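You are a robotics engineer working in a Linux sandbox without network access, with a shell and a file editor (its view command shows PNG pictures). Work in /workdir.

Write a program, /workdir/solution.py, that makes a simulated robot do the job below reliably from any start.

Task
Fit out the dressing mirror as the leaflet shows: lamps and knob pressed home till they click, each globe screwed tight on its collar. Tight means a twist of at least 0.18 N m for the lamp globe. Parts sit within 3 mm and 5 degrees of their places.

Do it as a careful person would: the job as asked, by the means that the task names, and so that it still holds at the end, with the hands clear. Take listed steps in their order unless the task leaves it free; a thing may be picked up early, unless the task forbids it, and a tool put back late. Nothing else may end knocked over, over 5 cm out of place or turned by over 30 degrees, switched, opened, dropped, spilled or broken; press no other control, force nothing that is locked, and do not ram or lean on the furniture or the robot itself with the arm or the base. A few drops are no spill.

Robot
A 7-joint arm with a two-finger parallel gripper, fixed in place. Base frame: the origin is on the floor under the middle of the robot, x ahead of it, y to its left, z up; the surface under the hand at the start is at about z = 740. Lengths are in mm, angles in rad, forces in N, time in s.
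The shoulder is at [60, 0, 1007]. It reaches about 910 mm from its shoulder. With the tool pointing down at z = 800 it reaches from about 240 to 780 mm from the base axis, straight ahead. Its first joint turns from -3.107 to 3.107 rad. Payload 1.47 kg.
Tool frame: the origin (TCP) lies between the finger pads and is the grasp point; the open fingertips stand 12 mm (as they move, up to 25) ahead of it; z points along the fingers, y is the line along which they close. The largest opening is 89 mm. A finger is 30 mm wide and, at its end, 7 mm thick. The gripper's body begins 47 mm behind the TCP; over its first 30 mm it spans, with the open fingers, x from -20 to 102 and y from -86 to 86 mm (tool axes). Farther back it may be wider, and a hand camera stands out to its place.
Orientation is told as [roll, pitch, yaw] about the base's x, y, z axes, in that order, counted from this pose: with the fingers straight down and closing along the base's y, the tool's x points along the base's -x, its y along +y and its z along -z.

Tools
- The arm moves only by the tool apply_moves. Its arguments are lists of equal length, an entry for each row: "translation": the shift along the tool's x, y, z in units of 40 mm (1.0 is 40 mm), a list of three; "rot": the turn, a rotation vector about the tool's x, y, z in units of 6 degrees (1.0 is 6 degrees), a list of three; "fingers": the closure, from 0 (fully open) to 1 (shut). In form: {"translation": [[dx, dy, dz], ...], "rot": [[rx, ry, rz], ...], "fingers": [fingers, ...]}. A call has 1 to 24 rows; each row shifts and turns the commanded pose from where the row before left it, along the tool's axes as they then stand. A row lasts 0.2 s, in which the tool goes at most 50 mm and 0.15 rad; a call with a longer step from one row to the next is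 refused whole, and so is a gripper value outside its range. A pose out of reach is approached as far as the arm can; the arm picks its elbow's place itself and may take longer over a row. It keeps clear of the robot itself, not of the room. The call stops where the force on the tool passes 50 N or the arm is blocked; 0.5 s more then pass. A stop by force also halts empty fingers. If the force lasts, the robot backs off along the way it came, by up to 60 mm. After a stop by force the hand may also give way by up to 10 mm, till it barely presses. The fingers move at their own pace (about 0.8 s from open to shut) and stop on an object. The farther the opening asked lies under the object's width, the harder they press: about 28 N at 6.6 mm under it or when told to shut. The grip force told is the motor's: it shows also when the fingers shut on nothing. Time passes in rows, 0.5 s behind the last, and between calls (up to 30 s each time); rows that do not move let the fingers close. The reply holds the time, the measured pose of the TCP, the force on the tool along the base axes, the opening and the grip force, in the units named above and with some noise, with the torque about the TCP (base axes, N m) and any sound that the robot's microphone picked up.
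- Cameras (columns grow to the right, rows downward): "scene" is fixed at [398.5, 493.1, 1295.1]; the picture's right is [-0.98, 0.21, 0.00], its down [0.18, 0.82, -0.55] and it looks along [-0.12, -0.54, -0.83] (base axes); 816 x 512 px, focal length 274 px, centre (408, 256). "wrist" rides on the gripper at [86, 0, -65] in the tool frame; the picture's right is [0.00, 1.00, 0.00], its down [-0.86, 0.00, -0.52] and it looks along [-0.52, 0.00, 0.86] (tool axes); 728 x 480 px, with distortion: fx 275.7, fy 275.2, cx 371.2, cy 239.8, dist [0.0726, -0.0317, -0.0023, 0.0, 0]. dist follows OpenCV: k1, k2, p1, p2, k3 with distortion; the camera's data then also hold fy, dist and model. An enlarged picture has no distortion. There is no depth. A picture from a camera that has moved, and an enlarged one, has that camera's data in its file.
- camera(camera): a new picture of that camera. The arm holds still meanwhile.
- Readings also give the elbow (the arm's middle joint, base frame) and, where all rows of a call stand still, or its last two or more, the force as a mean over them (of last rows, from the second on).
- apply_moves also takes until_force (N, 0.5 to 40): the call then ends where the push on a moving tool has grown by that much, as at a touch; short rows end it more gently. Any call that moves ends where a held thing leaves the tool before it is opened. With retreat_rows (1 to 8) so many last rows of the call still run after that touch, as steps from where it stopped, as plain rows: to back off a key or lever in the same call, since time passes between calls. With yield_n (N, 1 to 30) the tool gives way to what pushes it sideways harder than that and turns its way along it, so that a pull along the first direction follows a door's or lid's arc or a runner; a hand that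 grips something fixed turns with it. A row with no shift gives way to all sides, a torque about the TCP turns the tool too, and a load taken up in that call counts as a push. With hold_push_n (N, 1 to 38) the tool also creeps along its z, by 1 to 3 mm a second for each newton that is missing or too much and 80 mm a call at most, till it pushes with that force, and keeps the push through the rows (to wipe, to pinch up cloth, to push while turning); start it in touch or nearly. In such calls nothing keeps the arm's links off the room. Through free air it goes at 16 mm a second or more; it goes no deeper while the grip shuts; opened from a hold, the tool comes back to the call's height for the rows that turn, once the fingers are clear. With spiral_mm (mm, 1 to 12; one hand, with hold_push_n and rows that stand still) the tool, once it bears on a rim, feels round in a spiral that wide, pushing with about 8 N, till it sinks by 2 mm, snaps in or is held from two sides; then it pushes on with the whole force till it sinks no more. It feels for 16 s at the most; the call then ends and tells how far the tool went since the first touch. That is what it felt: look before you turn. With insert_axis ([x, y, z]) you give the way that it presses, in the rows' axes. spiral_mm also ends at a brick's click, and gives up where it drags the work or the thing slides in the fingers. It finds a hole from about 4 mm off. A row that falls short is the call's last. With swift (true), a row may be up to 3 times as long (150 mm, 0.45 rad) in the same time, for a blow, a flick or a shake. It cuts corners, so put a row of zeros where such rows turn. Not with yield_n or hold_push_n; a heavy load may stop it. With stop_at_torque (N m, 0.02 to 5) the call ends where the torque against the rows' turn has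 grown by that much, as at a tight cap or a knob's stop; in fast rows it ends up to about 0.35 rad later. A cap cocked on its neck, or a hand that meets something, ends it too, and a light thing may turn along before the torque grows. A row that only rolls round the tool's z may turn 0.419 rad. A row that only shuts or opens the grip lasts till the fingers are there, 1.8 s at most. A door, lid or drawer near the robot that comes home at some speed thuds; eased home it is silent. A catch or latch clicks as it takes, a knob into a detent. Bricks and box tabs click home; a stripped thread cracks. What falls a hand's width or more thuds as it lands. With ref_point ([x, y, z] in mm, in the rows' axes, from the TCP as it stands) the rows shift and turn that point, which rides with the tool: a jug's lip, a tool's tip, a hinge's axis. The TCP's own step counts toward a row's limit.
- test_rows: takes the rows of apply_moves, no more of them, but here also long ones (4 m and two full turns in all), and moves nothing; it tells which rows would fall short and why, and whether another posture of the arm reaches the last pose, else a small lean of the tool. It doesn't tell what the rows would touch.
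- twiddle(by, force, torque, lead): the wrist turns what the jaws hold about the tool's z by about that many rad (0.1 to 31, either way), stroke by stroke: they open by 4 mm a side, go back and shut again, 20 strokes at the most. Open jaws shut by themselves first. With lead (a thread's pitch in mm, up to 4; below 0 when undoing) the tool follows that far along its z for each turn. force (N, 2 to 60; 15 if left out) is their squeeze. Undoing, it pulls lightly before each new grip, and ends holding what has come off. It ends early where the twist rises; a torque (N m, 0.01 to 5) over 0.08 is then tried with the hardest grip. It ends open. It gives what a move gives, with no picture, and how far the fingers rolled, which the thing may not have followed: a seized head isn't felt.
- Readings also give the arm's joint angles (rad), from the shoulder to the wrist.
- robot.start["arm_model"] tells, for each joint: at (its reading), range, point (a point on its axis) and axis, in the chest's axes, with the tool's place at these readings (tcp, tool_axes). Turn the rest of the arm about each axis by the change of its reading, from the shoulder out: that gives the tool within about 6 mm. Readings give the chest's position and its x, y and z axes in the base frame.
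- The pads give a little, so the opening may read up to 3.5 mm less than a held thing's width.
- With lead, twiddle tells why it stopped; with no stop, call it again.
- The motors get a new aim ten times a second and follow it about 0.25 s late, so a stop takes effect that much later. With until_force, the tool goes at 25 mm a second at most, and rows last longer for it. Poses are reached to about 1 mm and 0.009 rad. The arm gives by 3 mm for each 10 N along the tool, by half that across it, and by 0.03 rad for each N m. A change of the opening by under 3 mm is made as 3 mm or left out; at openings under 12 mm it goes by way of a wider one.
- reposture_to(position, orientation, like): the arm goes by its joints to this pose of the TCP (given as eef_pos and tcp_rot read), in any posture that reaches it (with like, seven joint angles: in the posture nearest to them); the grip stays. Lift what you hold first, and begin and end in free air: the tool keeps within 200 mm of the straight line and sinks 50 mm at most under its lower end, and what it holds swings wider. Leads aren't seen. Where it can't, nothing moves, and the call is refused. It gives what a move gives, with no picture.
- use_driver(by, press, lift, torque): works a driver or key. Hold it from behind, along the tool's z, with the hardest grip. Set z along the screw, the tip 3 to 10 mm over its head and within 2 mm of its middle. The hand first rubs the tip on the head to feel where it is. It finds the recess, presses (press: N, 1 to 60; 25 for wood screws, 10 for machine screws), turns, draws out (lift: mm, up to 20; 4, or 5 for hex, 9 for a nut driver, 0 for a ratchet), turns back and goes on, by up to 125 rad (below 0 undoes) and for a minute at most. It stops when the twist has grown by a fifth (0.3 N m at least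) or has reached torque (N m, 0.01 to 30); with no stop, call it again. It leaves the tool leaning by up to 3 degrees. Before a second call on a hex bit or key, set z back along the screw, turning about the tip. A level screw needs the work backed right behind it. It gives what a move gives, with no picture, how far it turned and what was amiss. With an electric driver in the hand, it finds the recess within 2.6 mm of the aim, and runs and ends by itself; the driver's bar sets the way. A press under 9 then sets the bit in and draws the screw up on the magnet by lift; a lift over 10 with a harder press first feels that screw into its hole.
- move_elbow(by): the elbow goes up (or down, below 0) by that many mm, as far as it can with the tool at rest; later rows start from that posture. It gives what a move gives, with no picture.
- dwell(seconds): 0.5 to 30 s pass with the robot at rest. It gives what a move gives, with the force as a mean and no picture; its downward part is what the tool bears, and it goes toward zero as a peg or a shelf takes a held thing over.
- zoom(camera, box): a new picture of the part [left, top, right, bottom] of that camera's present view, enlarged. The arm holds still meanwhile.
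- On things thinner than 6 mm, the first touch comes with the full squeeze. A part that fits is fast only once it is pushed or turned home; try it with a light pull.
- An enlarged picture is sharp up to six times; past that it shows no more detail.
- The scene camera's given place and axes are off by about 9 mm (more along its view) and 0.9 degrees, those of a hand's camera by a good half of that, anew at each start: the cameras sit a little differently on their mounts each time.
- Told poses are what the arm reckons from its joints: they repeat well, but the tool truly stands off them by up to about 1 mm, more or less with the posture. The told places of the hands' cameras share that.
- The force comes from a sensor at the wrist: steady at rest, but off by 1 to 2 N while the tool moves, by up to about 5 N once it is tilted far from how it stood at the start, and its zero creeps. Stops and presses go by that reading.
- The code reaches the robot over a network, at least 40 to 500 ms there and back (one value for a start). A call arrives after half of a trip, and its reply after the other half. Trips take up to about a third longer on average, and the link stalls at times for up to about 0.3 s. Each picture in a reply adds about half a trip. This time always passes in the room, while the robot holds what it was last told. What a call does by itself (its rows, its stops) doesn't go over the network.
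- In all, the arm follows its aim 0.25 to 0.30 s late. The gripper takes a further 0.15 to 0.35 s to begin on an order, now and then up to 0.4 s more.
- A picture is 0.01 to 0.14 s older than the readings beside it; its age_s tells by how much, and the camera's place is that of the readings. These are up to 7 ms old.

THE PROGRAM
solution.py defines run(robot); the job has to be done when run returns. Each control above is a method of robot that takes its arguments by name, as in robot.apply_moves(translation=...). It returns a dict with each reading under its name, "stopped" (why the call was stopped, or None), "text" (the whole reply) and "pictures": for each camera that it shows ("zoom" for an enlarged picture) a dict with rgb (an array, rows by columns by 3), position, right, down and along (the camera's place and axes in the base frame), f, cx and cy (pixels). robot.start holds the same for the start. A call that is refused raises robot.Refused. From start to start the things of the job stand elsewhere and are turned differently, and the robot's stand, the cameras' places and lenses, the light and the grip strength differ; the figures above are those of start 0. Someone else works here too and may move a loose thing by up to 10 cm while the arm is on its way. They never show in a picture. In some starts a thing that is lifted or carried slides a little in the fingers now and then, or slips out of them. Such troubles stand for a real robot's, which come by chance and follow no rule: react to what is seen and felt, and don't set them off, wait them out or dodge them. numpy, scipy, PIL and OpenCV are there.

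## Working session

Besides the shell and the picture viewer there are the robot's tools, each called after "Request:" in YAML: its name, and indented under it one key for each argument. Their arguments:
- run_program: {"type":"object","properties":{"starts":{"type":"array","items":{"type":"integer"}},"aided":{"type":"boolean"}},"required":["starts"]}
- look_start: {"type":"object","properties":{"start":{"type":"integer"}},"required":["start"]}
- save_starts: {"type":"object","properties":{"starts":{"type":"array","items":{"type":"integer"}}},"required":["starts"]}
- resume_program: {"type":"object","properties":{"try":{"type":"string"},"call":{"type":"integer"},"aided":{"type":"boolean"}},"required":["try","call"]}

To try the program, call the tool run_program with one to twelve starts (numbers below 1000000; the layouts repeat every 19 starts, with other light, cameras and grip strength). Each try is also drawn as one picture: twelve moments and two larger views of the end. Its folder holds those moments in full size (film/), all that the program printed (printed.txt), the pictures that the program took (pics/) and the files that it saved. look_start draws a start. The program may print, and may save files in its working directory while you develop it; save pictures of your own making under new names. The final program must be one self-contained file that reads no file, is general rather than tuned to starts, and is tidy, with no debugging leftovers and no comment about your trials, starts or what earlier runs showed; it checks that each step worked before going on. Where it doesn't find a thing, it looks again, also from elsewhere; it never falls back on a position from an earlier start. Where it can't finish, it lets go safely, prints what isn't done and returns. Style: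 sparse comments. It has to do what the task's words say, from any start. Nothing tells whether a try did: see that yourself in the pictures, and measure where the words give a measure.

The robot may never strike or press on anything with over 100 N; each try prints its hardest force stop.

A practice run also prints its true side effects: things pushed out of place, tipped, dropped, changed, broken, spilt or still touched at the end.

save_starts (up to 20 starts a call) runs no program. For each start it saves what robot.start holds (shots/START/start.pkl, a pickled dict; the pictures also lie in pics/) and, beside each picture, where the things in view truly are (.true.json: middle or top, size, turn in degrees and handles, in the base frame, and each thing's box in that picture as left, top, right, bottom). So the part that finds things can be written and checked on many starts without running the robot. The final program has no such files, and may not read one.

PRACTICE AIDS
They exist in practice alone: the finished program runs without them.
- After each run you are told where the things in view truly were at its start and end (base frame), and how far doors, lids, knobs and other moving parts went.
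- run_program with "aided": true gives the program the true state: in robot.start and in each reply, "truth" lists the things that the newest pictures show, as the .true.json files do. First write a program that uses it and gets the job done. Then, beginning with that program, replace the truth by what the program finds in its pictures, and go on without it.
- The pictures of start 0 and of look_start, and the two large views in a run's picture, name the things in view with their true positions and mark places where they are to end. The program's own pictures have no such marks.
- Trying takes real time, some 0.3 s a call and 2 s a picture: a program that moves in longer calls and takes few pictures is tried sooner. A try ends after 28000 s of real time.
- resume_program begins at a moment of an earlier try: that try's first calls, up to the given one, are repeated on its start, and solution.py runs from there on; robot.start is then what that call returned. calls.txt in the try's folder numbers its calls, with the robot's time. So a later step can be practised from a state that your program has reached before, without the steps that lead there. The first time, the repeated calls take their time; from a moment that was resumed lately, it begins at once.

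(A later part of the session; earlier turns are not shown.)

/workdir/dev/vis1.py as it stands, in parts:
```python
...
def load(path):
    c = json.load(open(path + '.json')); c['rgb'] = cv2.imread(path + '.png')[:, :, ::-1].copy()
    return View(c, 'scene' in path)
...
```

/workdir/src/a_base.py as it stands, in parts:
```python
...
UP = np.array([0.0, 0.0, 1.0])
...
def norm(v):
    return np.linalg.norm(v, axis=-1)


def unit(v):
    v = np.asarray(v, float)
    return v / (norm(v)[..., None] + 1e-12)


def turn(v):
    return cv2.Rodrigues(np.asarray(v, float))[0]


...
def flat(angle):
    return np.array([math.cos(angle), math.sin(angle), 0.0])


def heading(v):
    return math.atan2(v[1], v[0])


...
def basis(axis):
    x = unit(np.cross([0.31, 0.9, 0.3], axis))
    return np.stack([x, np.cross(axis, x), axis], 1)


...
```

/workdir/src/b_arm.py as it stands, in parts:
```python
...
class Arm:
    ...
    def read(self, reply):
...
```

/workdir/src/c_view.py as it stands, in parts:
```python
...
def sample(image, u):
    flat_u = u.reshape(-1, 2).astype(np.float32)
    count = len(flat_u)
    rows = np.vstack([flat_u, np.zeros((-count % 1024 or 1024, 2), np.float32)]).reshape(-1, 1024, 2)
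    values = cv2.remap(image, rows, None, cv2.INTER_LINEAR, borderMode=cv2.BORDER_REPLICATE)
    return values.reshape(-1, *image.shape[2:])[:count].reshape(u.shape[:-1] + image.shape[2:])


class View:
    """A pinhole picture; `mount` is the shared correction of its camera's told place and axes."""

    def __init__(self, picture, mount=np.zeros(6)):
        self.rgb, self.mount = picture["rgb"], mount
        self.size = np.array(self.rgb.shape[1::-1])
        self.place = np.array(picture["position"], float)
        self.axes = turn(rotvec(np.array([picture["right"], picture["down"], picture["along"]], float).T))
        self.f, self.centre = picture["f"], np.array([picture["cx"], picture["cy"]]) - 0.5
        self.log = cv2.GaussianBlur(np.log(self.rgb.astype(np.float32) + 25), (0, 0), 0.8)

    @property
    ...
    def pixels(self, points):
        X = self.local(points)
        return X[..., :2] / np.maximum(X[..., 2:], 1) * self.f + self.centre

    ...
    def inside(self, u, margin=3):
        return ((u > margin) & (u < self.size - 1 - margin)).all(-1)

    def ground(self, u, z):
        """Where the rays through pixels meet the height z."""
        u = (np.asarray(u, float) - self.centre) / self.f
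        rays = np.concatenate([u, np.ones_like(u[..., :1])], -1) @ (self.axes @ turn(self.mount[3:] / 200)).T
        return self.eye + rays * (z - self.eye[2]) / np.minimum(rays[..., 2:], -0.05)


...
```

Request:
run_program:
  starts: [5,9,12,13,16,4]
  aided: true

```text
start 5: the program ran to its end; ended at 52 s after 39 calls; force stops 0; side effects: none; picture: runs/019_start5/film.png
truly, at the start (base frame, mm): mirror frame middle [553.0, 62.0, 763.0], turned -90.0 degrees; lamp collar middle [478.0, 450.0, 752.0], turned -137.0 degrees; lamp collar middle [531.0, 256.0, 752.0], turned -53.0 degrees; lamp collar middle [465.0, 287.0, 752.0], turned -90.0 degrees; lamp collar middle [389.0, 441.0, 752.0], turned 158.0 degrees; lamp collar middle [397.0, 355.0, 752.0], turned -90.0 degrees; lamp collar middle [351.0, 296.0, 749.0], turned -157.0 degrees; warm lamp capsule middle [612.0, 447.0, 756.0], turned 174.0 degrees; lamp globe middle [405.0, -136.0, 773.0], turned 110.0 degrees; daylight lamp capsule middle [675.0, 426.0, 748.0], turned 1.0 degrees; lamp globe middle [369.0, -283.0, 773.0], turned -106.0 degrees; warm lamp capsule middle [680.0, 257.0, 748.0], turned -36.0 degrees; lamp globe middle [490.0, -163.0, 773.0], turned -90.0 degrees; warm lamp capsule middle [349.0, 393.0, 751.0], turned 132.0 degrees; lamp globe middle [480.0, -454.0, 763.0], turned 12.0 degrees; daylight lamp capsule middle [530.0, 420.0, 768.0], turned -90.0 degrees
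truly, at the end (base frame, mm): mirror frame middle [555.0, 64.0, 763.0], turned -90.0 degrees; lamp collar middle [478.0, 450.0, 752.0], turned -137.0 degrees; lamp collar middle [531.0, 256.0, 752.0], turned -53.0 degrees; lamp collar middle [465.0, 287.0, 752.0], turned -90.0 degrees; lamp collar middle [389.0, 441.0, 752.0], turned 158.0 degrees; lamp collar middle [397.0, 355.0, 752.0], turned -90.0 degrees; lamp collar middle [351.0, 296.0, 749.0], turned -157.0 degrees; warm lamp capsule middle [612.0, 447.0, 756.0], turned 174.0 degrees; lamp globe middle [405.0, -136.0, 773.0], turned 110.0 degrees; daylight lamp capsule middle [675.0, 426.0, 748.0], turned 1.0 degrees; lamp globe middle [369.0, -283.0, 773.0], turned -106.0 degrees; warm lamp capsule middle [680.0, 257.0, 748.0], turned -36.0 degrees; lamp globe middle [490.0, -163.0, 773.0], turned -90.0 degrees; warm lamp capsule middle [349.0, 393.0, 751.0], turned 132.0 degrees; lamp globe middle [480.0, -454.0, 763.0], turned 12.0 degrees; daylight lamp capsule middle [530.0, 420.0, 768.0], turned -90.0 degrees

start 9: the program ran to its end; ended at 52 s after 40 calls; force stops 0; side effects: none; picture: runs/019_start9/film.png
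truly, at the start (base frame, mm): mirror frame middle [382.0, 409.0, 763.0], turned 43.0 degrees; lamp collar middle [97.0, 685.0, 749.0], turned -94.0 degrees; lamp collar middle [148.0, 580.0, 752.0], turned -45.0 degrees; lamp collar middle [197.0, 532.0, 752.0], turned -45.0 degrees; lamp collar middle [33.0, 608.0, 752.0], turned 38.0 degrees; lamp collar middle [64.0, 516.0, 750.0], turned 169.0 degrees; lamp collar middle [140.0, 429.0, 749.0], turned 150.0 degrees; warm lamp capsule middle [257.0, 746.0, 748.0], turned -2.0 degrees; lamp globe middle [447.0, 175.0, 773.0], turned 162.0 degrees; daylight lamp capsule middle [210.0, 765.0, 748.0], turned 144.0 degrees; lamp globe middle [519.0, 49.0, 773.0], turned -64.0 degrees; warm lamp capsule middle [316.0, 652.0, 748.0], turned -42.0 degrees; lamp globe middle [532.0, 214.0, 773.0], turned -58.0 degrees; warm lamp capsule middle [86.0, 574.0, 756.0], turned -28.0 degrees; lamp globe middle [597.0, 108.0, 773.0], turned -58.0 degrees; daylight lamp capsule middle [240.0, 608.0, 756.0], turned -62.0 degrees
truly, at the end (base frame, mm): mirror frame middle [382.0, 409.0, 763.0], turned 43.0 degrees; lamp collar middle [97.0, 685.0, 749.0], turned -94.0 degrees; lamp collar middle [148.0, 580.0, 752.0], turned -45.0 degrees; lamp collar middle [197.0, 532.0, 752.0], turned -45.0 degrees; lamp collar middle [33.0, 608.0, 752.0], turned 38.0 degrees; lamp collar middle [64.0, 516.0, 750.0], turned 169.0 degrees; lamp collar middle [140.0, 429.0, 749.0], turned 150.0 degrees; warm lamp capsule middle [257.0, 746.0, 748.0], turned -2.0 degrees; lamp globe middle [447.0, 175.0, 773.0], turned 162.0 degrees; daylight lamp capsule middle [210.0, 765.0, 748.0], turned 144.0 degrees; lamp globe middle [519.0, 49.0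, 773.0], turned -64.0 degrees; warm lamp capsule middle [316.0, 652.0, 748.0], turned -42.0 degrees; lamp globe middle [532.0, 214.0, 773.0], turned -58.0 degrees; warm lamp capsule middle [86.0, 574.0, 756.0], turned -28.0 degrees; lamp globe middle [597.0, 108.0, 773.0], turned -58.0 degrees; daylight lamp capsule middle [240.0, 608.0, 756.0], turned -62.0 degrees

start 12: the program ran to its end; ended at 62 s after 41 calls; force stops 0; side effects: none; picture: runs/019_start12/film.png
truly, at the start (base frame, mm): mirror frame middle [465.0, 402.0, 763.0], turned -38.0 degrees; lamp collar middle [171.0, 628.0, 752.0], turned -45.0 degrees; lamp collar middle [219.0, 580.0, 752.0], turned -45.0 degrees; lamp collar middle [185.0, 707.0, 749.0], turned 73.0 degrees; lamp collar middle [123.0, 580.0, 752.0], turned -45.0 degrees; lamp collar middle [171.0, 532.0, 752.0], turned -45.0 degrees; lamp collar middle [219.0, 484.0, 752.0], turned -45.0 degrees; warm lamp capsule middle [406.0, 682.0, 748.0], turned -79.0 degrees; lamp globe middle [518.0, 158.0, 773.0], turned -49.0 degrees; daylight lamp capsule middle [304.0, 725.0, 751.0], turned 90.0 degrees; lamp globe middle [633.0, 86.0, 773.0], turned -45.0 degrees; warm lamp capsule middle [290.0, 775.0, 748.0], turned -116.0 degrees; lamp globe middle [603.0, 231.0, 773.0], turned -45.0 degrees; warm lamp capsule middle [360.0, 531.0, 748.0], turned -54.0 degrees; lamp globe middle [691.0, 144.0, 773.0], turned -45.0 degrees; daylight lamp capsule middle [356.0, 598.0, 756.0], turned 93.0 degrees
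truly, at the end (base frame, mm): mirror frame middle [463.0, 409.0, 763.0], turned -38.0 degrees; lamp collar middle [171.0, 628.0, 752.0], turned -45.0 degrees; lamp collar middle [219.0, 580.0, 752.0], turned -45.0 degrees; lamp collar middle [185.0, 707.0, 749.0], turned 73.0 degrees; lamp collar middle [123.0, 580.0, 752.0], turned -45.0 degrees; lamp collar middle [171.0, 532.0, 752.0], turned -45.0 degrees; lamp collar middle [219.0, 484.0, 752.0], turned -45.0 degrees; warm lamp capsule middle [406.0, 682.0, 748.0], turned -79.0 degrees; lamp globe middle [518.0, 158.0, 773.0], turned -49.0 degrees; daylight lamp capsule middle [304.0, 725.0, 751.0], turned 90.0 degrees; lamp globe middle [633.0, 86.0, 773.0], turned -45.0 degrees; warm lamp capsule middle [290.0, 775.0, 748.0], turned -116.0 degrees; lamp globe middle [603.0, 231.0, 773.0], turned -45.0 degrees; warm lamp capsule middle [350.0, 541.0, 748.0], turned -47.0 degrees; lamp globe middle [691.0, 144.0, 773.0], turned -45.0 degrees; daylight lamp capsule middle [356.0, 598.0, 756.0], turned 93.0 degrees
REFUSED it found no way there; nothing moved [ 0.262 -0.031  0.106  2.318  1.147  1.009 -2.15 ] [-0.19927025 -0.70092686  1.22848566  2.80169967  2.2205047   0.40432873
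 -1.66      ]

start 13: the program ran to its end; ended at 49 s after 40 calls; force stops 0; side effects: none; picture: runs/019_start13/film.png
truly, at the start (base frame, mm): mirror frame middle [444.0, 461.0, 763.0], turned -46.0 degrees; lamp collar middle [132.0, 719.0, 749.0], turned 25.0 degrees; lamp collar middle [184.0, 615.0, 752.0], turned -45.0 degrees; lamp collar middle [232.0, 567.0, 752.0], turned -45.0 degrees; lamp collar middle [100.0, 641.0, 752.0], turned -121.0 degrees; lamp collar middle [127.0, 549.0, 752.0], turned -135.0 degrees; lamp collar middle [182.0, 492.0, 752.0], turned 105.0 degrees; warm lamp capsule middle [221.0, 782.0, 756.0], turned -78.0 degrees; lamp globe middle [560.0, 159.0, 773.0], turned -114.0 degrees; daylight lamp capsule middle [365.0, 625.0, 748.0], turned -136.0 degrees; lamp globe middle [619.0, 101.0, 773.0], turned -84.0 degrees; warm lamp capsule middle [350.0, 699.0, 748.0], turned 126.0 degrees; lamp globe middle [541.0, 248.0, 773.0], turned -39.0 degrees; warm lamp capsule middle [247.0, 671.0, 756.0], turned -148.0 degrees; lamp globe middle [609.0, 207.0, 773.0], turned -135.0 degrees; daylight lamp capsule middle [290.0, 555.0, 751.0], turned -103.0 degrees
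truly, at the end (base frame, mm): mirror frame middle [444.0, 461.0, 763.0], turned -46.0 degrees; lamp collar middle [132.0, 719.0, 749.0], turned 25.0 degrees; lamp collar middle [184.0, 615.0, 752.0], turned -45.0 degrees; lamp collar middle [232.0, 567.0, 752.0], turned -45.0 degrees; lamp collar middle [100.0, 641.0, 752.0], turned -121.0 degrees; lamp collar middle [127.0, 549.0, 752.0], turned -135.0 degrees; lamp collar middle [182.0, 492.0, 752.0], turned 105.0 degrees; warm lamp capsule middle [221.0, 782.0, 756.0], turned -78.0 degrees; lamp globe middle [560.0, 159.0, 773.0], turned -114.0 degrees; daylight lamp capsule middle [365.0, 625.0, 748.0], turned -136.0 degrees; lamp globe middle [619.0, 101.0, 773.0], turned -84.0 degrees; warm lamp capsule middle [350.0, 699.0, 748.0], turned 126.0 degrees; lamp globe middle [541.0, 248.0, 773.0], turned -39.0 degrees; warm lamp capsule middle [247.0, 671.0, 756.0], turned -148.0 degrees; lamp globe middle [609.0, 207.0, 773.0], turned -135.0 degrees; daylight lamp capsule middle [290.0, 555.0, 751.0], turned -103.0 degrees

start 16: the program crashed; ended at 43 s after 27 calls; force stops 0; side effects: none; picture: runs/019_start16/film.png
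truly, at the start (base frame, mm): mirror frame middle [361.0, 453.0, 763.0], turned -45.0 degrees; lamp collar middle [166.0, 702.0, 752.0], turned 123.0 degrees; lamp collar middle [113.0, 615.0, 752.0], turned -45.0 degrees; lamp collar middle [173.0, 598.0, 752.0], turned 40.0 degrees; lamp collar middle [-9.0, 617.0, 752.0], turned -163.0 degrees; lamp collar middle [65.0, 567.0, 752.0], turned -45.0 degrees; lamp collar middle [109.0, 529.0, 752.0], turned 156.0 degrees; warm lamp capsule middle [316.0, 661.0, 748.0], turned 103.0 degrees; lamp globe middle [425.0, 192.0, 773.0], turned -66.0 degrees; daylight lamp capsule middle [263.0, 741.0, 748.0], turned -161.0 degrees; lamp globe middle [482.0, 123.0, 773.0], turned 47.0 degrees; warm lamp capsule middle [159.0, 798.0, 748.0], turned -54.0 degrees; lamp globe middle [512.0, 236.0, 773.0], turned 123.0 degrees; warm lamp capsule middle [246.0, 572.0, 748.0], turned 101.0 degrees; lamp globe middle [738.0, 156.0, 765.0], turned 55.0 degrees; daylight lamp capsule middle [131.0, 737.0, 756.0], turned -140.0 degrees
truly, at the end (base frame, mm): mirror frame middle [361.0, 453.0, 763.0], turned -45.0 degrees; lamp collar middle [166.0, 702.0, 752.0], turned 123.0 degrees; lamp collar middle [173.0, 598.0, 752.0], turned 40.0 degrees; lamp collar middle [109.0, 529.0, 752.0], turned 156.0 degrees; warm lamp capsule middle [316.0, 661.0, 748.0], turned 103.0 degrees; lamp globe middle [425.0, 192.0, 773.0], turned -66.0 degrees; daylight lamp capsule middle [263.0, 741.0, 748.0], turned -161.0 degrees; lamp globe middle [482.0, 123.0, 773.0], turned 47.0 degrees; warm lamp capsule middle [159.0, 798.0, 748.0], turned -54.0 degrees; lamp globe middle [512.0, 236.0, 773.0], turned 123.0 degrees; warm lamp capsule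 middle [246.0, 572.0, 748.0], turned 101.0 degrees; lamp globe middle [738.0, 156.0, 765.0], turned 55.0 degrees; daylight lamp capsule middle [131.0, 737.0, 756.0], turned -140.0 degrees; lamp globe middle [520.0, 340.0, 773.0], turned -140.0 degrees; warm lamp capsule middle [198.0, 644.0, 756.0], turned -85.0 degrees; lamp globe middle [596.0, 279.0, 773.0], turned -113.0 degrees
REFUSED it found no way there; nothing moved [ 0.262 -0.14   0.325  2.402  1.112  1.014 -2.112] [ 0.19695851 -0.74437359  1.13030848  2.89304624  2.20731761  0.38199445
 -1.62      ]
REFUSED it found no way there; nothing moved [ 1.117  0.407  0.038  1.73  -0.101  1.012 -1.489] [ 2.00566316 -0.52615809  0.03581077  2.53684798  0.02484858  0.90384669
 -0.02      ]
REFUSED it found no way there; nothing moved [ 1.11   0.367  0.049  1.67  -0.098  1.112 -1.494] [ 1.69276038 -0.55353582  0.31437414  2.53194938  0.22348294  0.9233387
 -0.18      ]
REFUSED it found no way there; nothing moved [ 1.105  0.337  0.058  1.597 -0.096  1.215 -1.501] [ 2.32174557 -0.54257749 -0.24692748  2.53390386 -0.17386692  0.91547508
  0.14      ]
REFUSED it found no way there; nothing moved [ 1.1    0.326  0.066  1.503 -0.094  1.321 -1.508] [ 1.40440758 -0.6252854   0.55904823  2.51940365  0.42148728  0.97672674
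 -0.34      ]
Traceback (most recent call last):
  File "solution.py", line 368, in run
    arm.fly(*viewpoint(p, dist, az + a * DEG, lean * DEG)); snap(arm, p, 1.6, 'survey')
    ~~~~~~~^^^^^^^^^^^^^^^^^^^^^^^^^^^^^^^^^^^^^^^^^^^^^^^
  File "solution.py", line 227, in fly
    raise Setback("the arm finds no way there")
<run_path>.Setback: the arm finds no way there

start 4: the program ran to its end; ended at 55 s after 41 calls; force stops 0; side effects: none; picture: runs/019_start4/film.png
truly, at the start (base frame, mm): mirror frame middle [393.0, 420.0, 763.0], turned -47.0 degrees; lamp collar middle [87.0, 643.0, 752.0], turned 170.0 degrees; lamp collar middle [148.0, 580.0, 752.0], turned -45.0 degrees; lamp collar middle [197.0, 532.0, 752.0], turned -45.0 degrees; lamp collar middle [35.0, 559.0, 752.0], turned 178.0 degrees; lamp collar middle [69.0, 496.0, 748.0], turned -115.0 degrees; lamp collar middle [143.0, 426.0, 749.0], turned -5.0 degrees; warm lamp capsule middle [205.0, 770.0, 748.0], turned 69.0 degrees; lamp globe middle [444.0, 151.0, 773.0], turned 160.0 degrees; daylight lamp capsule middle [230.0, 799.0, 748.0], turned 176.0 degrees; lamp globe middle [723.0, -6.0, 763.0], turned 44.0 degrees; warm lamp capsule middle [287.0, 699.0, 748.0], turned -65.0 degrees; lamp globe middle [515.0, 240.0, 773.0], turned 63.0 degrees; warm lamp capsule middle [281.0, 594.0, 756.0], turned 50.0 degrees; lamp globe middle [631.0, 204.0, 773.0], turned 104.0 degrees; daylight lamp capsule middle [258.0, 553.0, 756.0], turned 122.0 degrees
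truly, at the end (base frame, mm): mirror frame middle [393.0, 420.0, 763.0], turned -47.0 degrees; lamp collar middle [87.0, 643.0, 752.0], turned 170.0 degrees; lamp collar middle [148.0, 580.0, 752.0], turned -45.0 degrees; lamp collar middle [197.0, 532.0, 752.0], turned -45.0 degrees; lamp collar middle [35.0, 559.0, 752.0], turned 178.0 degrees; lamp collar middle [69.0, 496.0, 748.0], turned -115.0 degrees; lamp collar middle [143.0, 426.0, 749.0], turned -5.0 degrees; warm lamp capsule middle [205.0, 770.0, 748.0], turned 69.0 degrees; lamp globe middle [444.0, 151.0, 773.0], turned 160.0 degrees; daylight lamp capsule middle [230.0, 799.0, 748.0], turned 176.0 degrees; lamp globe middle [723.0, -6.0, 763.0], turned 44.0 degrees; warm lamp capsule middle [287.0, 699.0, 748.0], turned -65.0 degrees; lamp globe middle [515.0, 240.0, 773.0], turned 63.0 degrees; warm lamp capsule middle [281.0, 594.0, 756.0], turned 50.0 degrees; lamp globe middle [631.0, 204.0, 773.0], turned 104.0 degrees; daylight lamp capsule middle [258.0, 553.0, 756.0], turned 122.0 degrees
REFUSED it found no way there; nothing moved [ 0.159 -0.133  0.332  2.393  1.107  1.014 -2.103] [ 0.08253751 -0.74398331  1.13925363  2.88725945  2.20717547  0.38657807
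 -1.62      ]
```

```bash
cd /workdir; python3 - <<'E'
import pickle,numpy as np,cv2
for s in range(19):
    st=pickle.load(open(f'shots/{s}/start.pkl','rb')); print(s,np.round(st['pictures']['scene']['position']),end=' ')
print()
for s in (5,12):
    L=pickle.load(open(f'runs/019_start{s}/views.pkl','rb'))
    print([(v['tag'],[t['centre'][:2] for t in v['truth'] if 'frame' in t['name']],np.round(v['tp'][2])) for v in L][:10])
ims=[pickle.load(open(f'shots/{s}/start.pkl','rb'))['pictures']['scene']['rgb'][:,:,::-1] for s in (16,12,9,13)]
cv2.imwrite('my/o.png',np.vstack([np.hstack(ims[:2]),np.hstack(ims[2:])]))
E
```

```text
0 [ 398.  493. 1295.] 1 [ 403. -641. 1298.] 2 [ 398.  497. 1454.] 3 [ 397.  644. 1456.] 4 [ 394.  645. 1296.] 5 [ 406. -494. 1456.] 6 [ 400.  495. 1454.] 7 [ 221.  500. 1293.] 8 [ 399.  498. 1453.] 9 [ 394.  493. 1280.] 10 [ 224.  497. 1454.] 11 [  52.  493. 1446.] 12 [ 399.  646. 1454.] 13 [  59.  650. 1457.] 14 [ 396.  496. 1455.] 15 [ 225.  648. 1455.] 16 [ 399.  500. 1454.] 17 [ 223.  645. 1455.] 18 [ 401.  500. 1454.] 
[('cal', [[553.0, 62.0]], np.float64(985.0)), ('cal', [[553.0, 62.0]], np.float64(985.0)), ('cal', [[553.0, 62.0]], np.float64(985.0)), ('cal', [[553.0, 62.0]], np.float64(884.0)), ('close', [[553.0, 62.0]], np.float64(819.0)), ('close', [[555.0, 64.0]], np.float64(890.0)), ('close', [[555.0, 64.0]], np.float64(890.0)), ('close', [[555.0, 64.0]], np.float64(890.0)), ('survey', [[555.0, 64.0]], np.float64(988.0)), ('survey', [[555.0, 64.0]], np.float64(987.0))]
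[('cal', [[465.0, 402.0]], np.float64(985.0)), ('cal', [[465.0, 402.0]], np.float64(985.0)), ('cal', [[465.0, 402.0]], np.float64(985.0)), ('cal', [[465.0, 402.0]], np.float64(884.0)), ('close', [[465.0, 402.0]], np.float64(819.0)), ('close', [[463.0, 409.0]], np.float64(890.0)), ('close', [[463.0, 409.0]], np.float64(890.0)), ('close', [[463.0, 409.0]], np.float64(890.0)), ('survey', [[463.0, 409.0]], np.float64(987.0)), ('survey', [[463.0, 409.0]], np.float64(987.0))]
```

View /workdir/my/o.png

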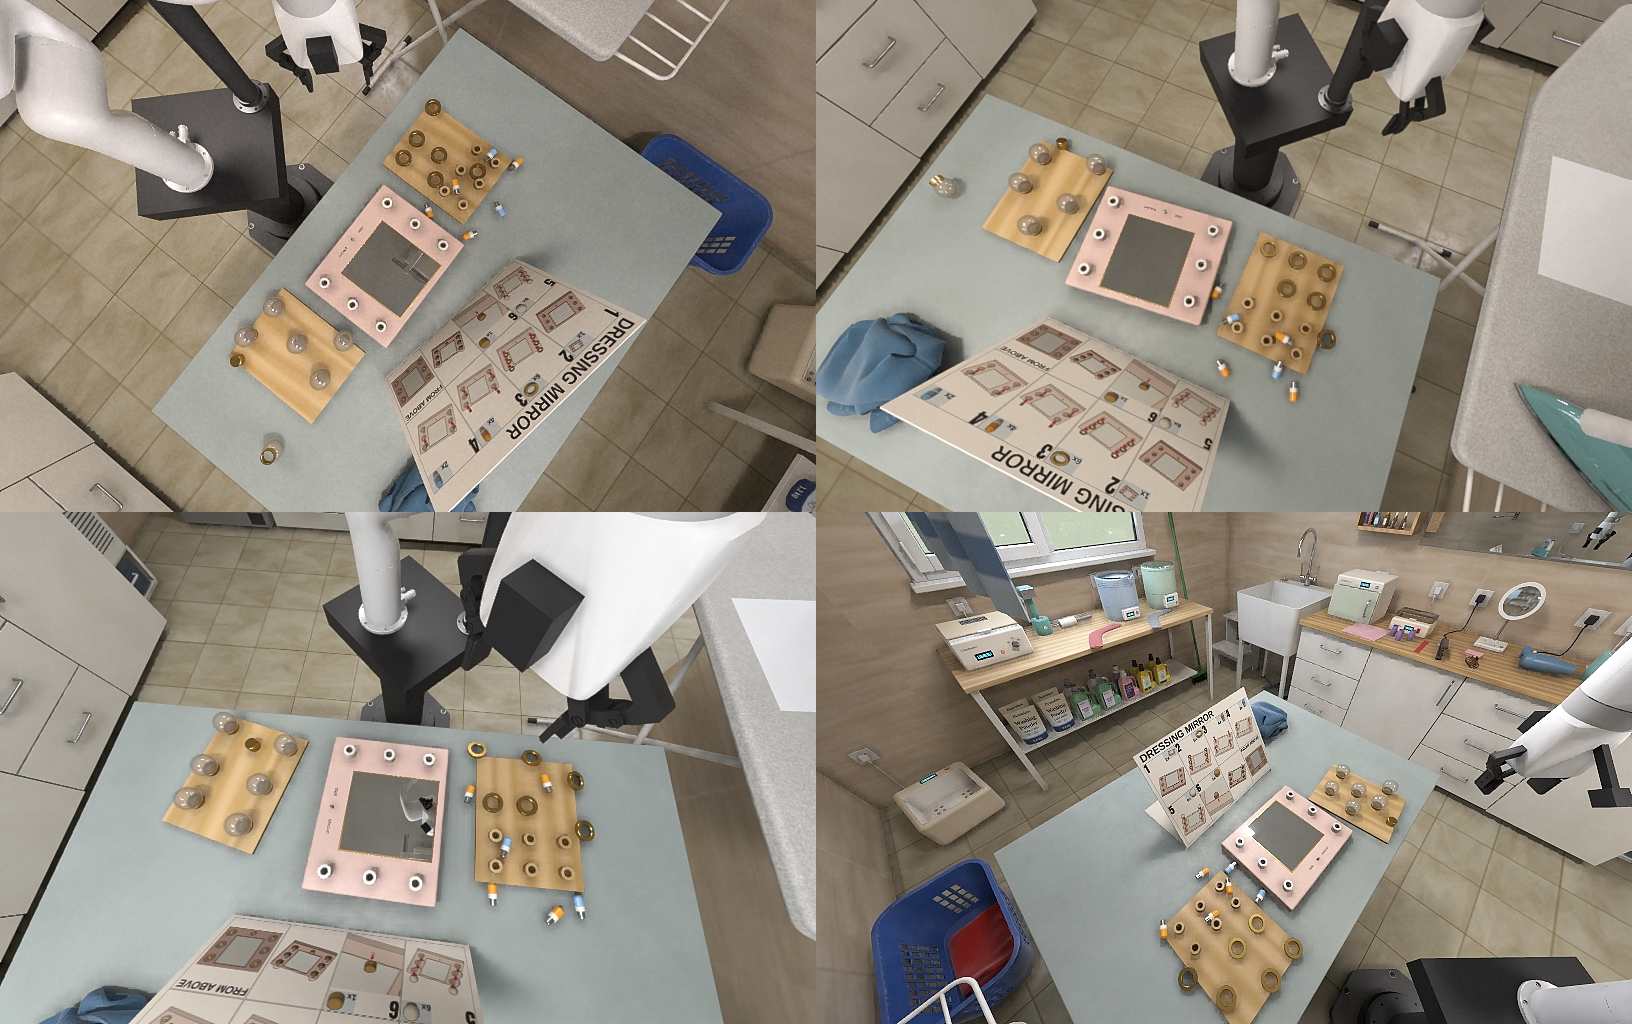

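```bash
cd /workdir; cat > t0.py <<'E'
import pickle,json,glob,time,sys,os
np_mods='a_base b_arm c_view d_frame e_shape f_detect g_world h_plan i_job'.split()
exec(''.join(open(f'src/{n}.py').read() for n in np_mods if os.path.exists(f'src/{n}.py')))
np.set_printoptions(precision=2, suppress=True, linewidth=170)
def save(n, ims, cols=2, size=(728, 480)):
    ims = [cv2.resize(i['rgb'] if isinstance(i, dict) else i, size, interpolation=cv2.INTER_AREA) for i in ims]
    while len(ims) % cols: ims.append(ims[0]*0)
    cv2.imwrite(n, np.vstack([np.hstack(ims[i:i+cols]) for i in range(0, len(ims), cols)])[:, :, ::-1])
RUNS={0:'018',2:'018',5:'019',9:'019',12:'019',13:'019',16:'019',4:'019'}
def data(s): return pickle.load(open(f'runs/{RUNS[s]}_start{s}/views.pkl','rb'))
def start(s): return pickle.load(open(f'shots/{s}/start.pkl','rb'))
E
cat > t1.py <<'E'
exec(open('t0.py').read())
for s,b,m in ((16,(187,170),(250,97)),(12,(1253-816,68),(1335-816,98)),(0,(492,198),(577,236)),(2,(419,78),(528,94))):
    v=View(start(s)['pictures']['scene']); print(s,v.ground(b,740),v.ground(m,740))
L=data(13); save('my/o.png',L[8:]+[L[0]],3,(546,360))
E
python3 t1.py
```

```text
16 [ 59.42  -4.12 740.  ] [-110.66  163.62  740.  ]
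12 [ 59.38 -13.9  740.  ] [-101.15  152.53  740.  ]
0 [ 46.21  -4.65 740.  ] [-114.7  168.4  740. ]
2 [ 71.83  27.96 740.  ] [-97.92 181.63 740.  ]
```

View /workdir/my/o.png

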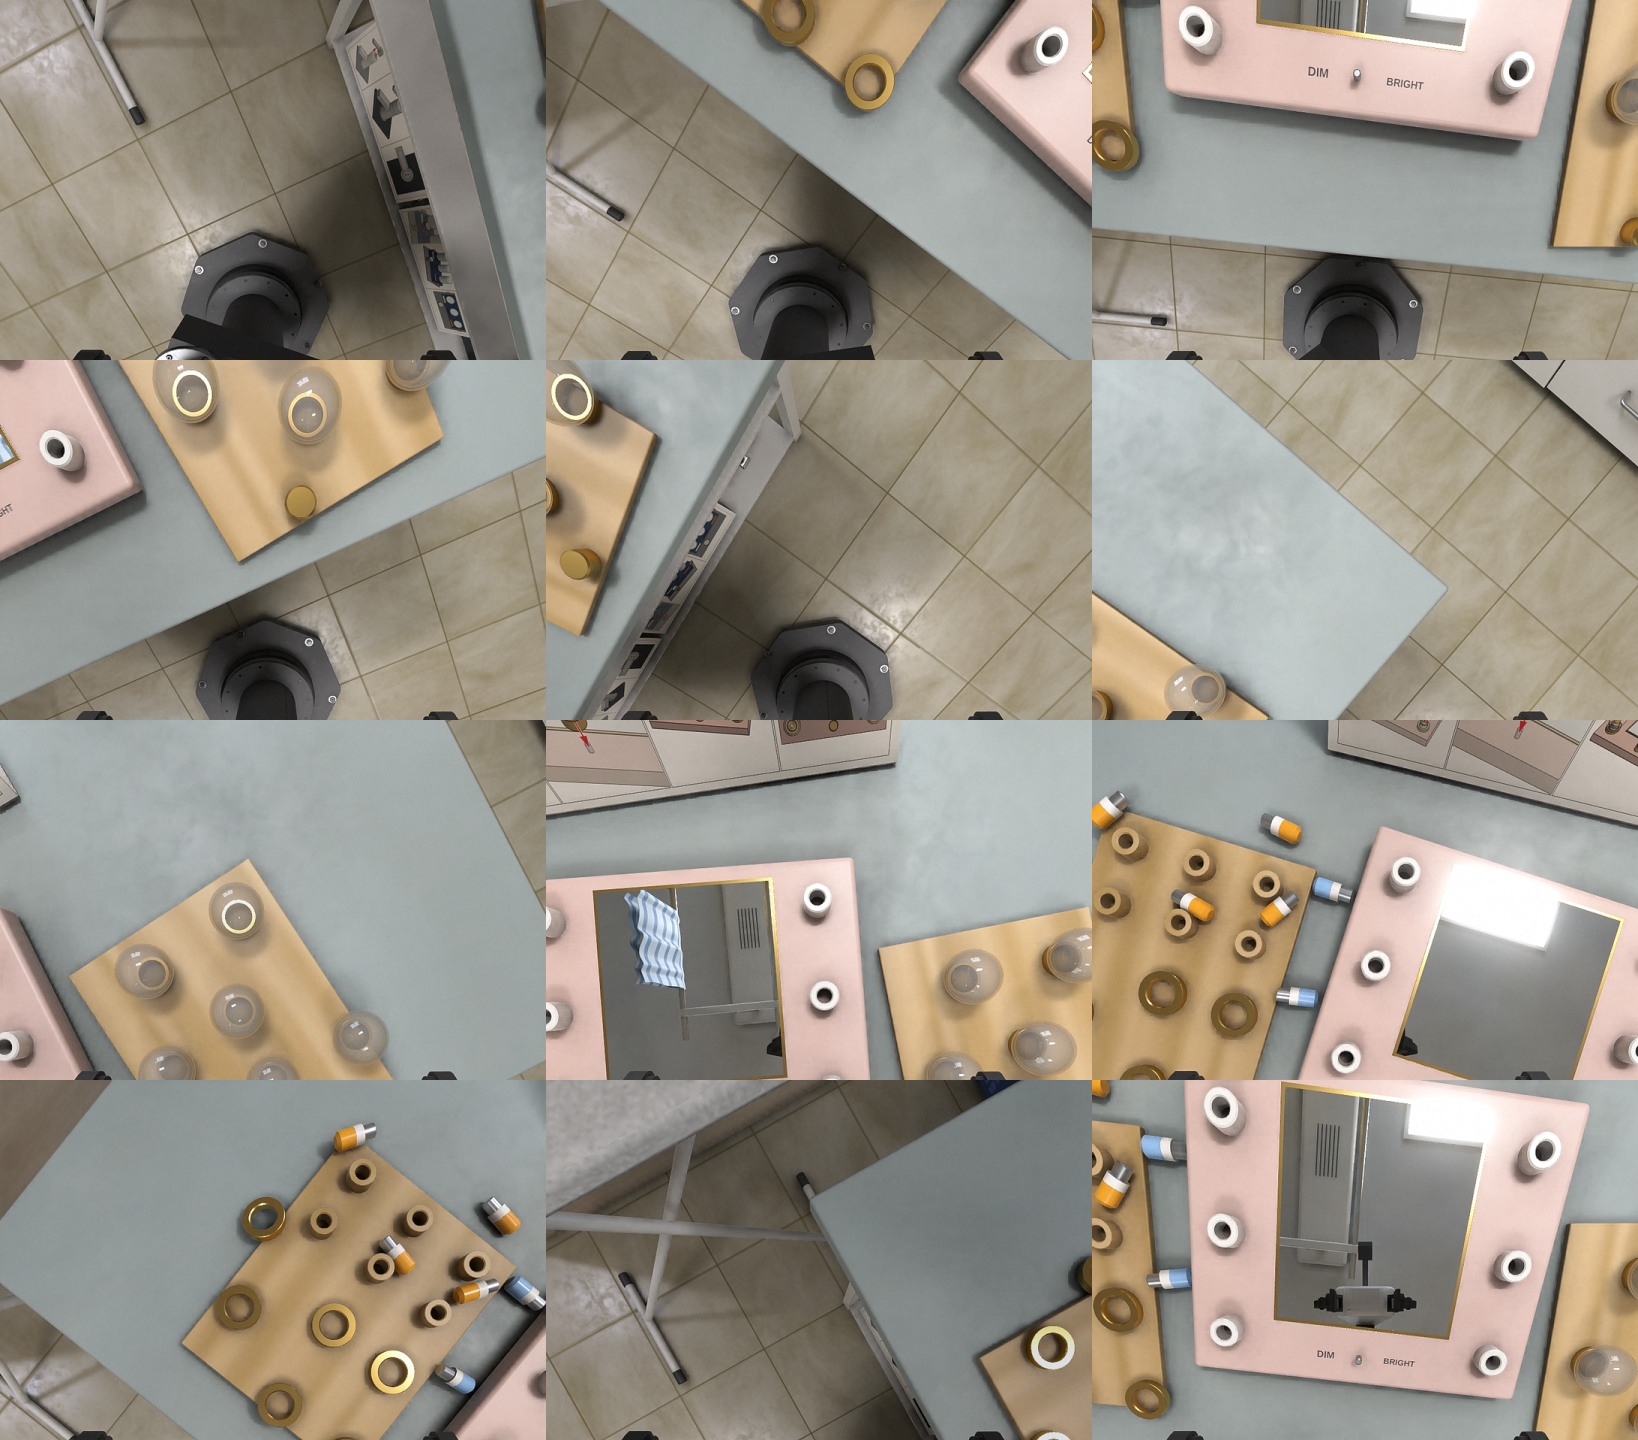

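```bash
cd /workdir; python3 - <<'E'
s=open('src/c_view.py').read()
s=s.replace('''        self.log = cv2.GaussianBlur(np.log(self.rgb.astype(np.float32) + 25), (0, 0), 0.8)
''','''        self.log = blur(np.log(self.rgb.astype(np.float32) + 25), 0.7)
        self.blind = np.zeros(self.rgb.shape[:2], np.uint8)
        self.fields = {}
''')
s=s.replace('''class View:''','''def blur(image, sigma):
    return cv2.GaussianBlur(image, (0, 0), sigma)


class View:''')
s=s.replace('''        return ((u > margin) & (u < self.size - 1 - margin)).all(-1)
''','''        return ((u > margin) & (u < self.size - 1 - margin)).all(-1) & (sample(self.blind, u) == 0)

    def field(self, shrink=1):
        """Sharp edges as doubled-angle unit vectors, whatever their contrast."""
        if shrink not in self.fields:
            image = cv2.resize(self.log, None, fx=1 / shrink, fy=1 / shrink, interpolation=cv2.INTER_AREA)
            image = image - blur(image, 2.5)
            gx, gy = cv2.Scharr(image, -1, 1, 0, scale=1 / 32), cv2.Scharr(image, -1, 0, 1, scale=1 / 32)
            xx, yy, xy = (blur((a * b).mean(2), 0.6) for a, b in ((gx, gx), (gy, gy), (gx, gy)))
            floor = 5 * np.median(xx + yy) + 0.003 ** 2
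            self.fields[shrink] = np.dstack([xx - yy, 2 * xy]) / (xx + yy + floor)[..., None]
        return self.fields[shrink]
''')
open('src/c_view.py','w').write(s)
E
cat > src/e_shape.py <<'E'
# ---------------------------------------------------------------- turned shapes


def circle(r, h, count):
    t = np.arange(count) * math.tau / count
    return np.stack([r * np.cos(t), r * np.sin(t), np.full(count, h)], 1), np.stack([-np.sin(t), np.cos(t), 0 * t], 1)


class Shape:
    """A turned part: a closed (radius, height) profile, and perhaps a clear ball about the origin."""

    def __init__(self, profile, ball=0.0, unseen=()):
        self.profile, self.ball, self.unseen = np.array(profile, float), ball, unseen
        self.size = max(ball, norm(self.profile).max())
        solid = np.zeros((700, 300), np.uint8)
        if len(profile) > 2:
            cv2.fillPoly(solid, [np.round((self.profile + [0, 35]) * 10).astype(np.int32)], 1)
        self.solid = cv2.erode(solid, np.ones((3, 3), np.uint8)) > 0

    def outline(self, p, axis, eye, pace=2.0):
        """Points and tangents of the edges that show from `eye`."""
        B = basis(axis)
        eye = (eye - p) @ B
        aside, pieces = norm(eye[:2]), []
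        for i, ((r, h), (r2, h2)) in enumerate(zip(self.profile, np.roll(self.profile, -1, 0))):
            if r > 0 and i not in self.unseen:
                pieces.append(circle(r, h, max(12, round(math.tau * r / pace))))
            if r == r2 > 0 and h2 - h > 2.5 and aside > 1.2 * r:
                heights = np.linspace(h + 0.8, h2 - 0.8, max(2, round((h2 - h) / pace)))[:, None]
                for way in (-1, 1):
                    foot = r * flat(heading(eye) + way * math.acos(r / aside))
                    pieces.append((foot + heights * UP, 0 * heights + UP))
        if self.ball:
            share = self.ball / norm(eye)
            ring = circle(self.ball * math.sqrt(1 - share ** 2), self.ball * share, round(math.tau * self.ball / pace))
            pieces.append([x @ basis(unit(eye)).T for x in ring])
        P, T = (np.vstack(x) for x in zip(*pieces))
        ray = P[:, None] + unit(eye - P)[:, None] * np.r_[0.5, 1, 1.5, 2:42:1.5][:, None]
        rows = np.clip(ray[..., 2] * 10 + 350.5, 0, 699).astype(int)
        columns = np.clip(norm(ray[..., :2]) * 10 + 0.5, 0, 299).astype(int)
        shows = ~self.solid[rows, columns].any(1)
        return p + P[shows] @ B.T, T[shows] @ B.T


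CAPSULE = Shape([(0, -18.5), (5, -18.5), (6, -17.5), (6, -6.5), (8, -6.5), (8, 1.5), (8, 15.5), (5, 18.5), (0, 18.5)])
BORE = [(12, -1.2), (10.8, 0), (7.35, 0), (6.35, -1), (6.35, -10)]
SHAPES = {
    "collar": Shape([(13.5, -4), (20, -4), (20, 3.6), (13.5, 4), (12.5, 3), (12.5, -3)], unseen=(0,)),
    "warm": CAPSULE,
    "daylight": CAPSULE,
    "globe": Shape([(13.2, -25.5), (15.5, -25.5), (15.5, -16.5), (12.4, -16.5), (12.4, -24.7)], ball=23.5),
    "knob": Shape([(0, -9), (13, -9), (13, 7.5), (11.5, 9), (0, 9)]),
    "cup": Shape([(6.4, -14), (10.4, -14), (10.4, 0), (6.4, 0)], unseen=(0,)),
}
BALL = Shape([(0, 0)], ball=23.5)
SOCKET = Shape([(6.35, -10), (12, -10)] + BORE[:-1], unseen=(0, 1))
LIT_SOCKET = Shape([(0, -10), (12, -10), (12, -1.2), (10.8, 0), (8, 0), (8, 8), (8, 22), (5, 25), (0, 25)], unseen=(1,))
SPINDLE = Shape([(0, -12), (3, -12), (3, -1), (2, 0), (0, 0)], unseen=(1,))


def trace(view, shape, p, axis, pace=2.0):
    """A shape's edges: their points in space, their pixels and their normals in the picture."""
    P, T = shape.outline(p, axis, view.eye, pace)
    u = view.pixels(P)
    return P, u, unit(view.pixels(P + 0.1 * T) - u)[:, ::-1] * [1, -1]


def doubled(n):
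    return np.stack([n[:, 0] ** 2 - n[:, 1] ** 2, 2 * n[:, 0] * n[:, 1]], 1)


def shows(view, p, size=15):
    return view.inside(view.pixels(p), 0.6 * size * view.scale(p))


def support(views, shape, p, axis):
    """How well the pictures bear the shape's edges out, from about 0 to 1."""
    found = []
    for view in views:
        _, u, n = trace(view, shape, p, axis)
        shrink = max(1, round(view.scale(p) / 3))
        ok = view.inside(u)
        found.append((sample(view.field(shrink), (u[ok] + 0.5) / shrink - 0.5) * doubled(n[ok])).sum(1))
    found = np.concatenate(found + [np.zeros(10)])
    return found.mean()


def scan(view, shape, p, axis, reach, least=None):
    """Slides the shape over the picture near p: the best (score, place), or all peaks over `least`."""
    _, u, n = trace(view, shape, p, axis, 1.2)
    shrink = max(1, round(view.scale(p) / 1.3))
    u = (u + 0.5) / shrink - 0.5
    span = math.ceil(reach * view.scale(p) / shrink)
    corner = np.floor(u.min(0)).astype(int) - 2
    size = np.ceil(u.max(0)).astype(int) - corner + 3
    if size.max() > 250:
        return []
    stamp = np.zeros((size[1], size[0], 2), np.float32)
    np.add.at(stamp, tuple(np.round(u - corner).astype(int).T[::-1]), doubled(n) / len(u))
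    shift = np.float32([[1, 0, span - corner[0]], [0, 1, span - corner[1]]])
    window = cv2.warpAffine(view.field(shrink), shift, tuple(map(int, size + 2 * span)), flags=cv2.INTER_NEAREST)
    score = blur(cv2.matchTemplate(window, stamp, cv2.TM_CCORR), 0.7)
    peaks = (score == cv2.dilate(score, np.ones((13, 13)))) & (score >= (score.max() if least is None else least))
    return [(score[i, j], view.ground(view.pixels(p) + (np.array([j, i]) - span) * shrink, p[2]))
            for i, j in np.argwhere(peaks)[:12]]


def edges(view, u, n, reach):
    """The distance along each normal to the likeliest edge, and its weight."""
    steps = np.arange(-math.ceil(2 * reach) - 2, math.ceil(2 * reach) + 3) / 2
    line = u[:, None] + steps[:, None] * n[:, None]
    strip = sum(sample(view.log, line + k * n[:, None, ::-1] * [1, -1]) for k in (-1, 0, 1)) / 3
    slope, steps = norm(strip[:, 2:] - strip[:, :-2]), steps[2:-2]
    before, here, after = slope[:, :-2], slope[:, 1:-1], slope[:, 2:]
    merit = np.sqrt(here) * (here >= before) * (here > after) * np.exp(-(steps / reach) ** 2)
    best = np.arange(len(u)), merit.argmax(1)
    offset = steps[best[1]] + (before - after)[best] / np.minimum(4 * (before - 2 * here + after)[best], -1e-6)
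    weight = np.minimum(here[best] / 0.06, 1) * (merit[best] > 0.1) * view.inside(u)
    return np.where(weight > 0, offset, 0), weight


def fit(views, shape, p, axis, free_tilt=False, height=0.02, reaches=(2.5, 2, 1.2, 0.8, 0.5, 0.4)):
    """Pulls a shape onto the edges in the pictures; `height` is the stiffness that keeps its z."""
    z = p[2]
    for reach in reaches:
        H = np.diag([1e-3, 1e-3, height, *[1.0 if free_tilt else 1e9] * 3])
        g = np.r_[0, 0, height * (z - p[2]), 0, 0, 0]
        for view in views:
            P, u, n = trace(view, shape, p, axis, 1.2)
            scale = view.scale(p)
            offset, weight = edges(view, u, n, max(reach * scale, 1.2))
            shift = np.stack([((view.pixels(P + d) - u) * n).sum(1) for d in np.eye(3) / 10], 1) * 10 / scale
            J = np.hstack([shift, np.cross(P - p, shift)])
            weight = weight * min(scale / 4, 1) ** 2 / (1 + (offset / max(0.5 * reach * scale, 0.7)) ** 2)
            H += J.T @ (J * weight[:, None])
            g += J.T @ (weight * offset / scale)
        step = np.linalg.solve(H, g)
        step /= max(1, norm(step[:3]) / 3, norm(step[3:]) / 0.2)
        p, axis = p + step[:3], turn(step[3:]) @ axis
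    return p, axis


E
cat >> t0.py <<'E'
def overlay(v, items, k=1, im=None):
    im = cv2.resize(v.rgb, None, fx=k, fy=k, interpolation=cv2.INTER_CUBIC) if im is None else im
    for sh,p,ax,*lab in items:
        for x,y in (v.pixels(sh.outline(p,ax,v.eye,0.7)[0])+.5)*k-.5:
            if 0<=x<im.shape[1]-1 and 0<=y<im.shape[0]-1: im[int(round(y)),int(round(x))]=(0,255,0)
        if lab:
            u=v.pixels(p)*k; cv2.putText(im,lab[0],(int(u[0])-20,int(u[1])),0,0.45,(255,0,0),1)
    return im
def crop(v, sh, p, ax, size=200, lab=''):
    k=size/(2.6*sh.size*v.scale(p)); im=overlay(v,[(sh,p,ax)],k); u=(v.pixels(p)+.5)*k
    im=cv2.getRectSubPix(im,(size,size),(float(u[0]),float(u[1]))); cv2.putText(im,lab,(2,12),0,0.45,(255,0,0),1); return im
def truth(L):
    T={}
    for v in L:
        for t in v['truth']: T[(t['name'],tuple(t['centre']))]=t
    return list(T.values())
E
cat > t1.py <<'E'
exec(open('t0.py').read())
ims=[]
for s,i in ((13,14),(13,17),(12,13),(5,17)):
    v=View(data(s)[i]); F=v.field(); ims+= [v.rgb, cv2.cvtColor(np.dstack([(np.arctan2(F[...,1],F[...,0])/np.pi*90%180),np.full(F.shape[:2],200),norm(F)*255]).astype(np.uint8),cv2.COLOR_HSV2RGB)]
save('my/o.png',ims[2:],2)
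print({(t['name'],tuple(t['size'])) for t in truth(data(13))})
E
python3 t1.py
```

```text
{('lamp globe', (48.0, 48.0, 49.0)), ('lamp collar', (40.0, 38.0, 8.0)), ('mirror frame', (300.0, 240.0, 46.0)), ('daylight lamp capsule', (16.0, 16.0, 37.0)), ('warm lamp capsule', (16.0, 16.0, 37.0))}
```

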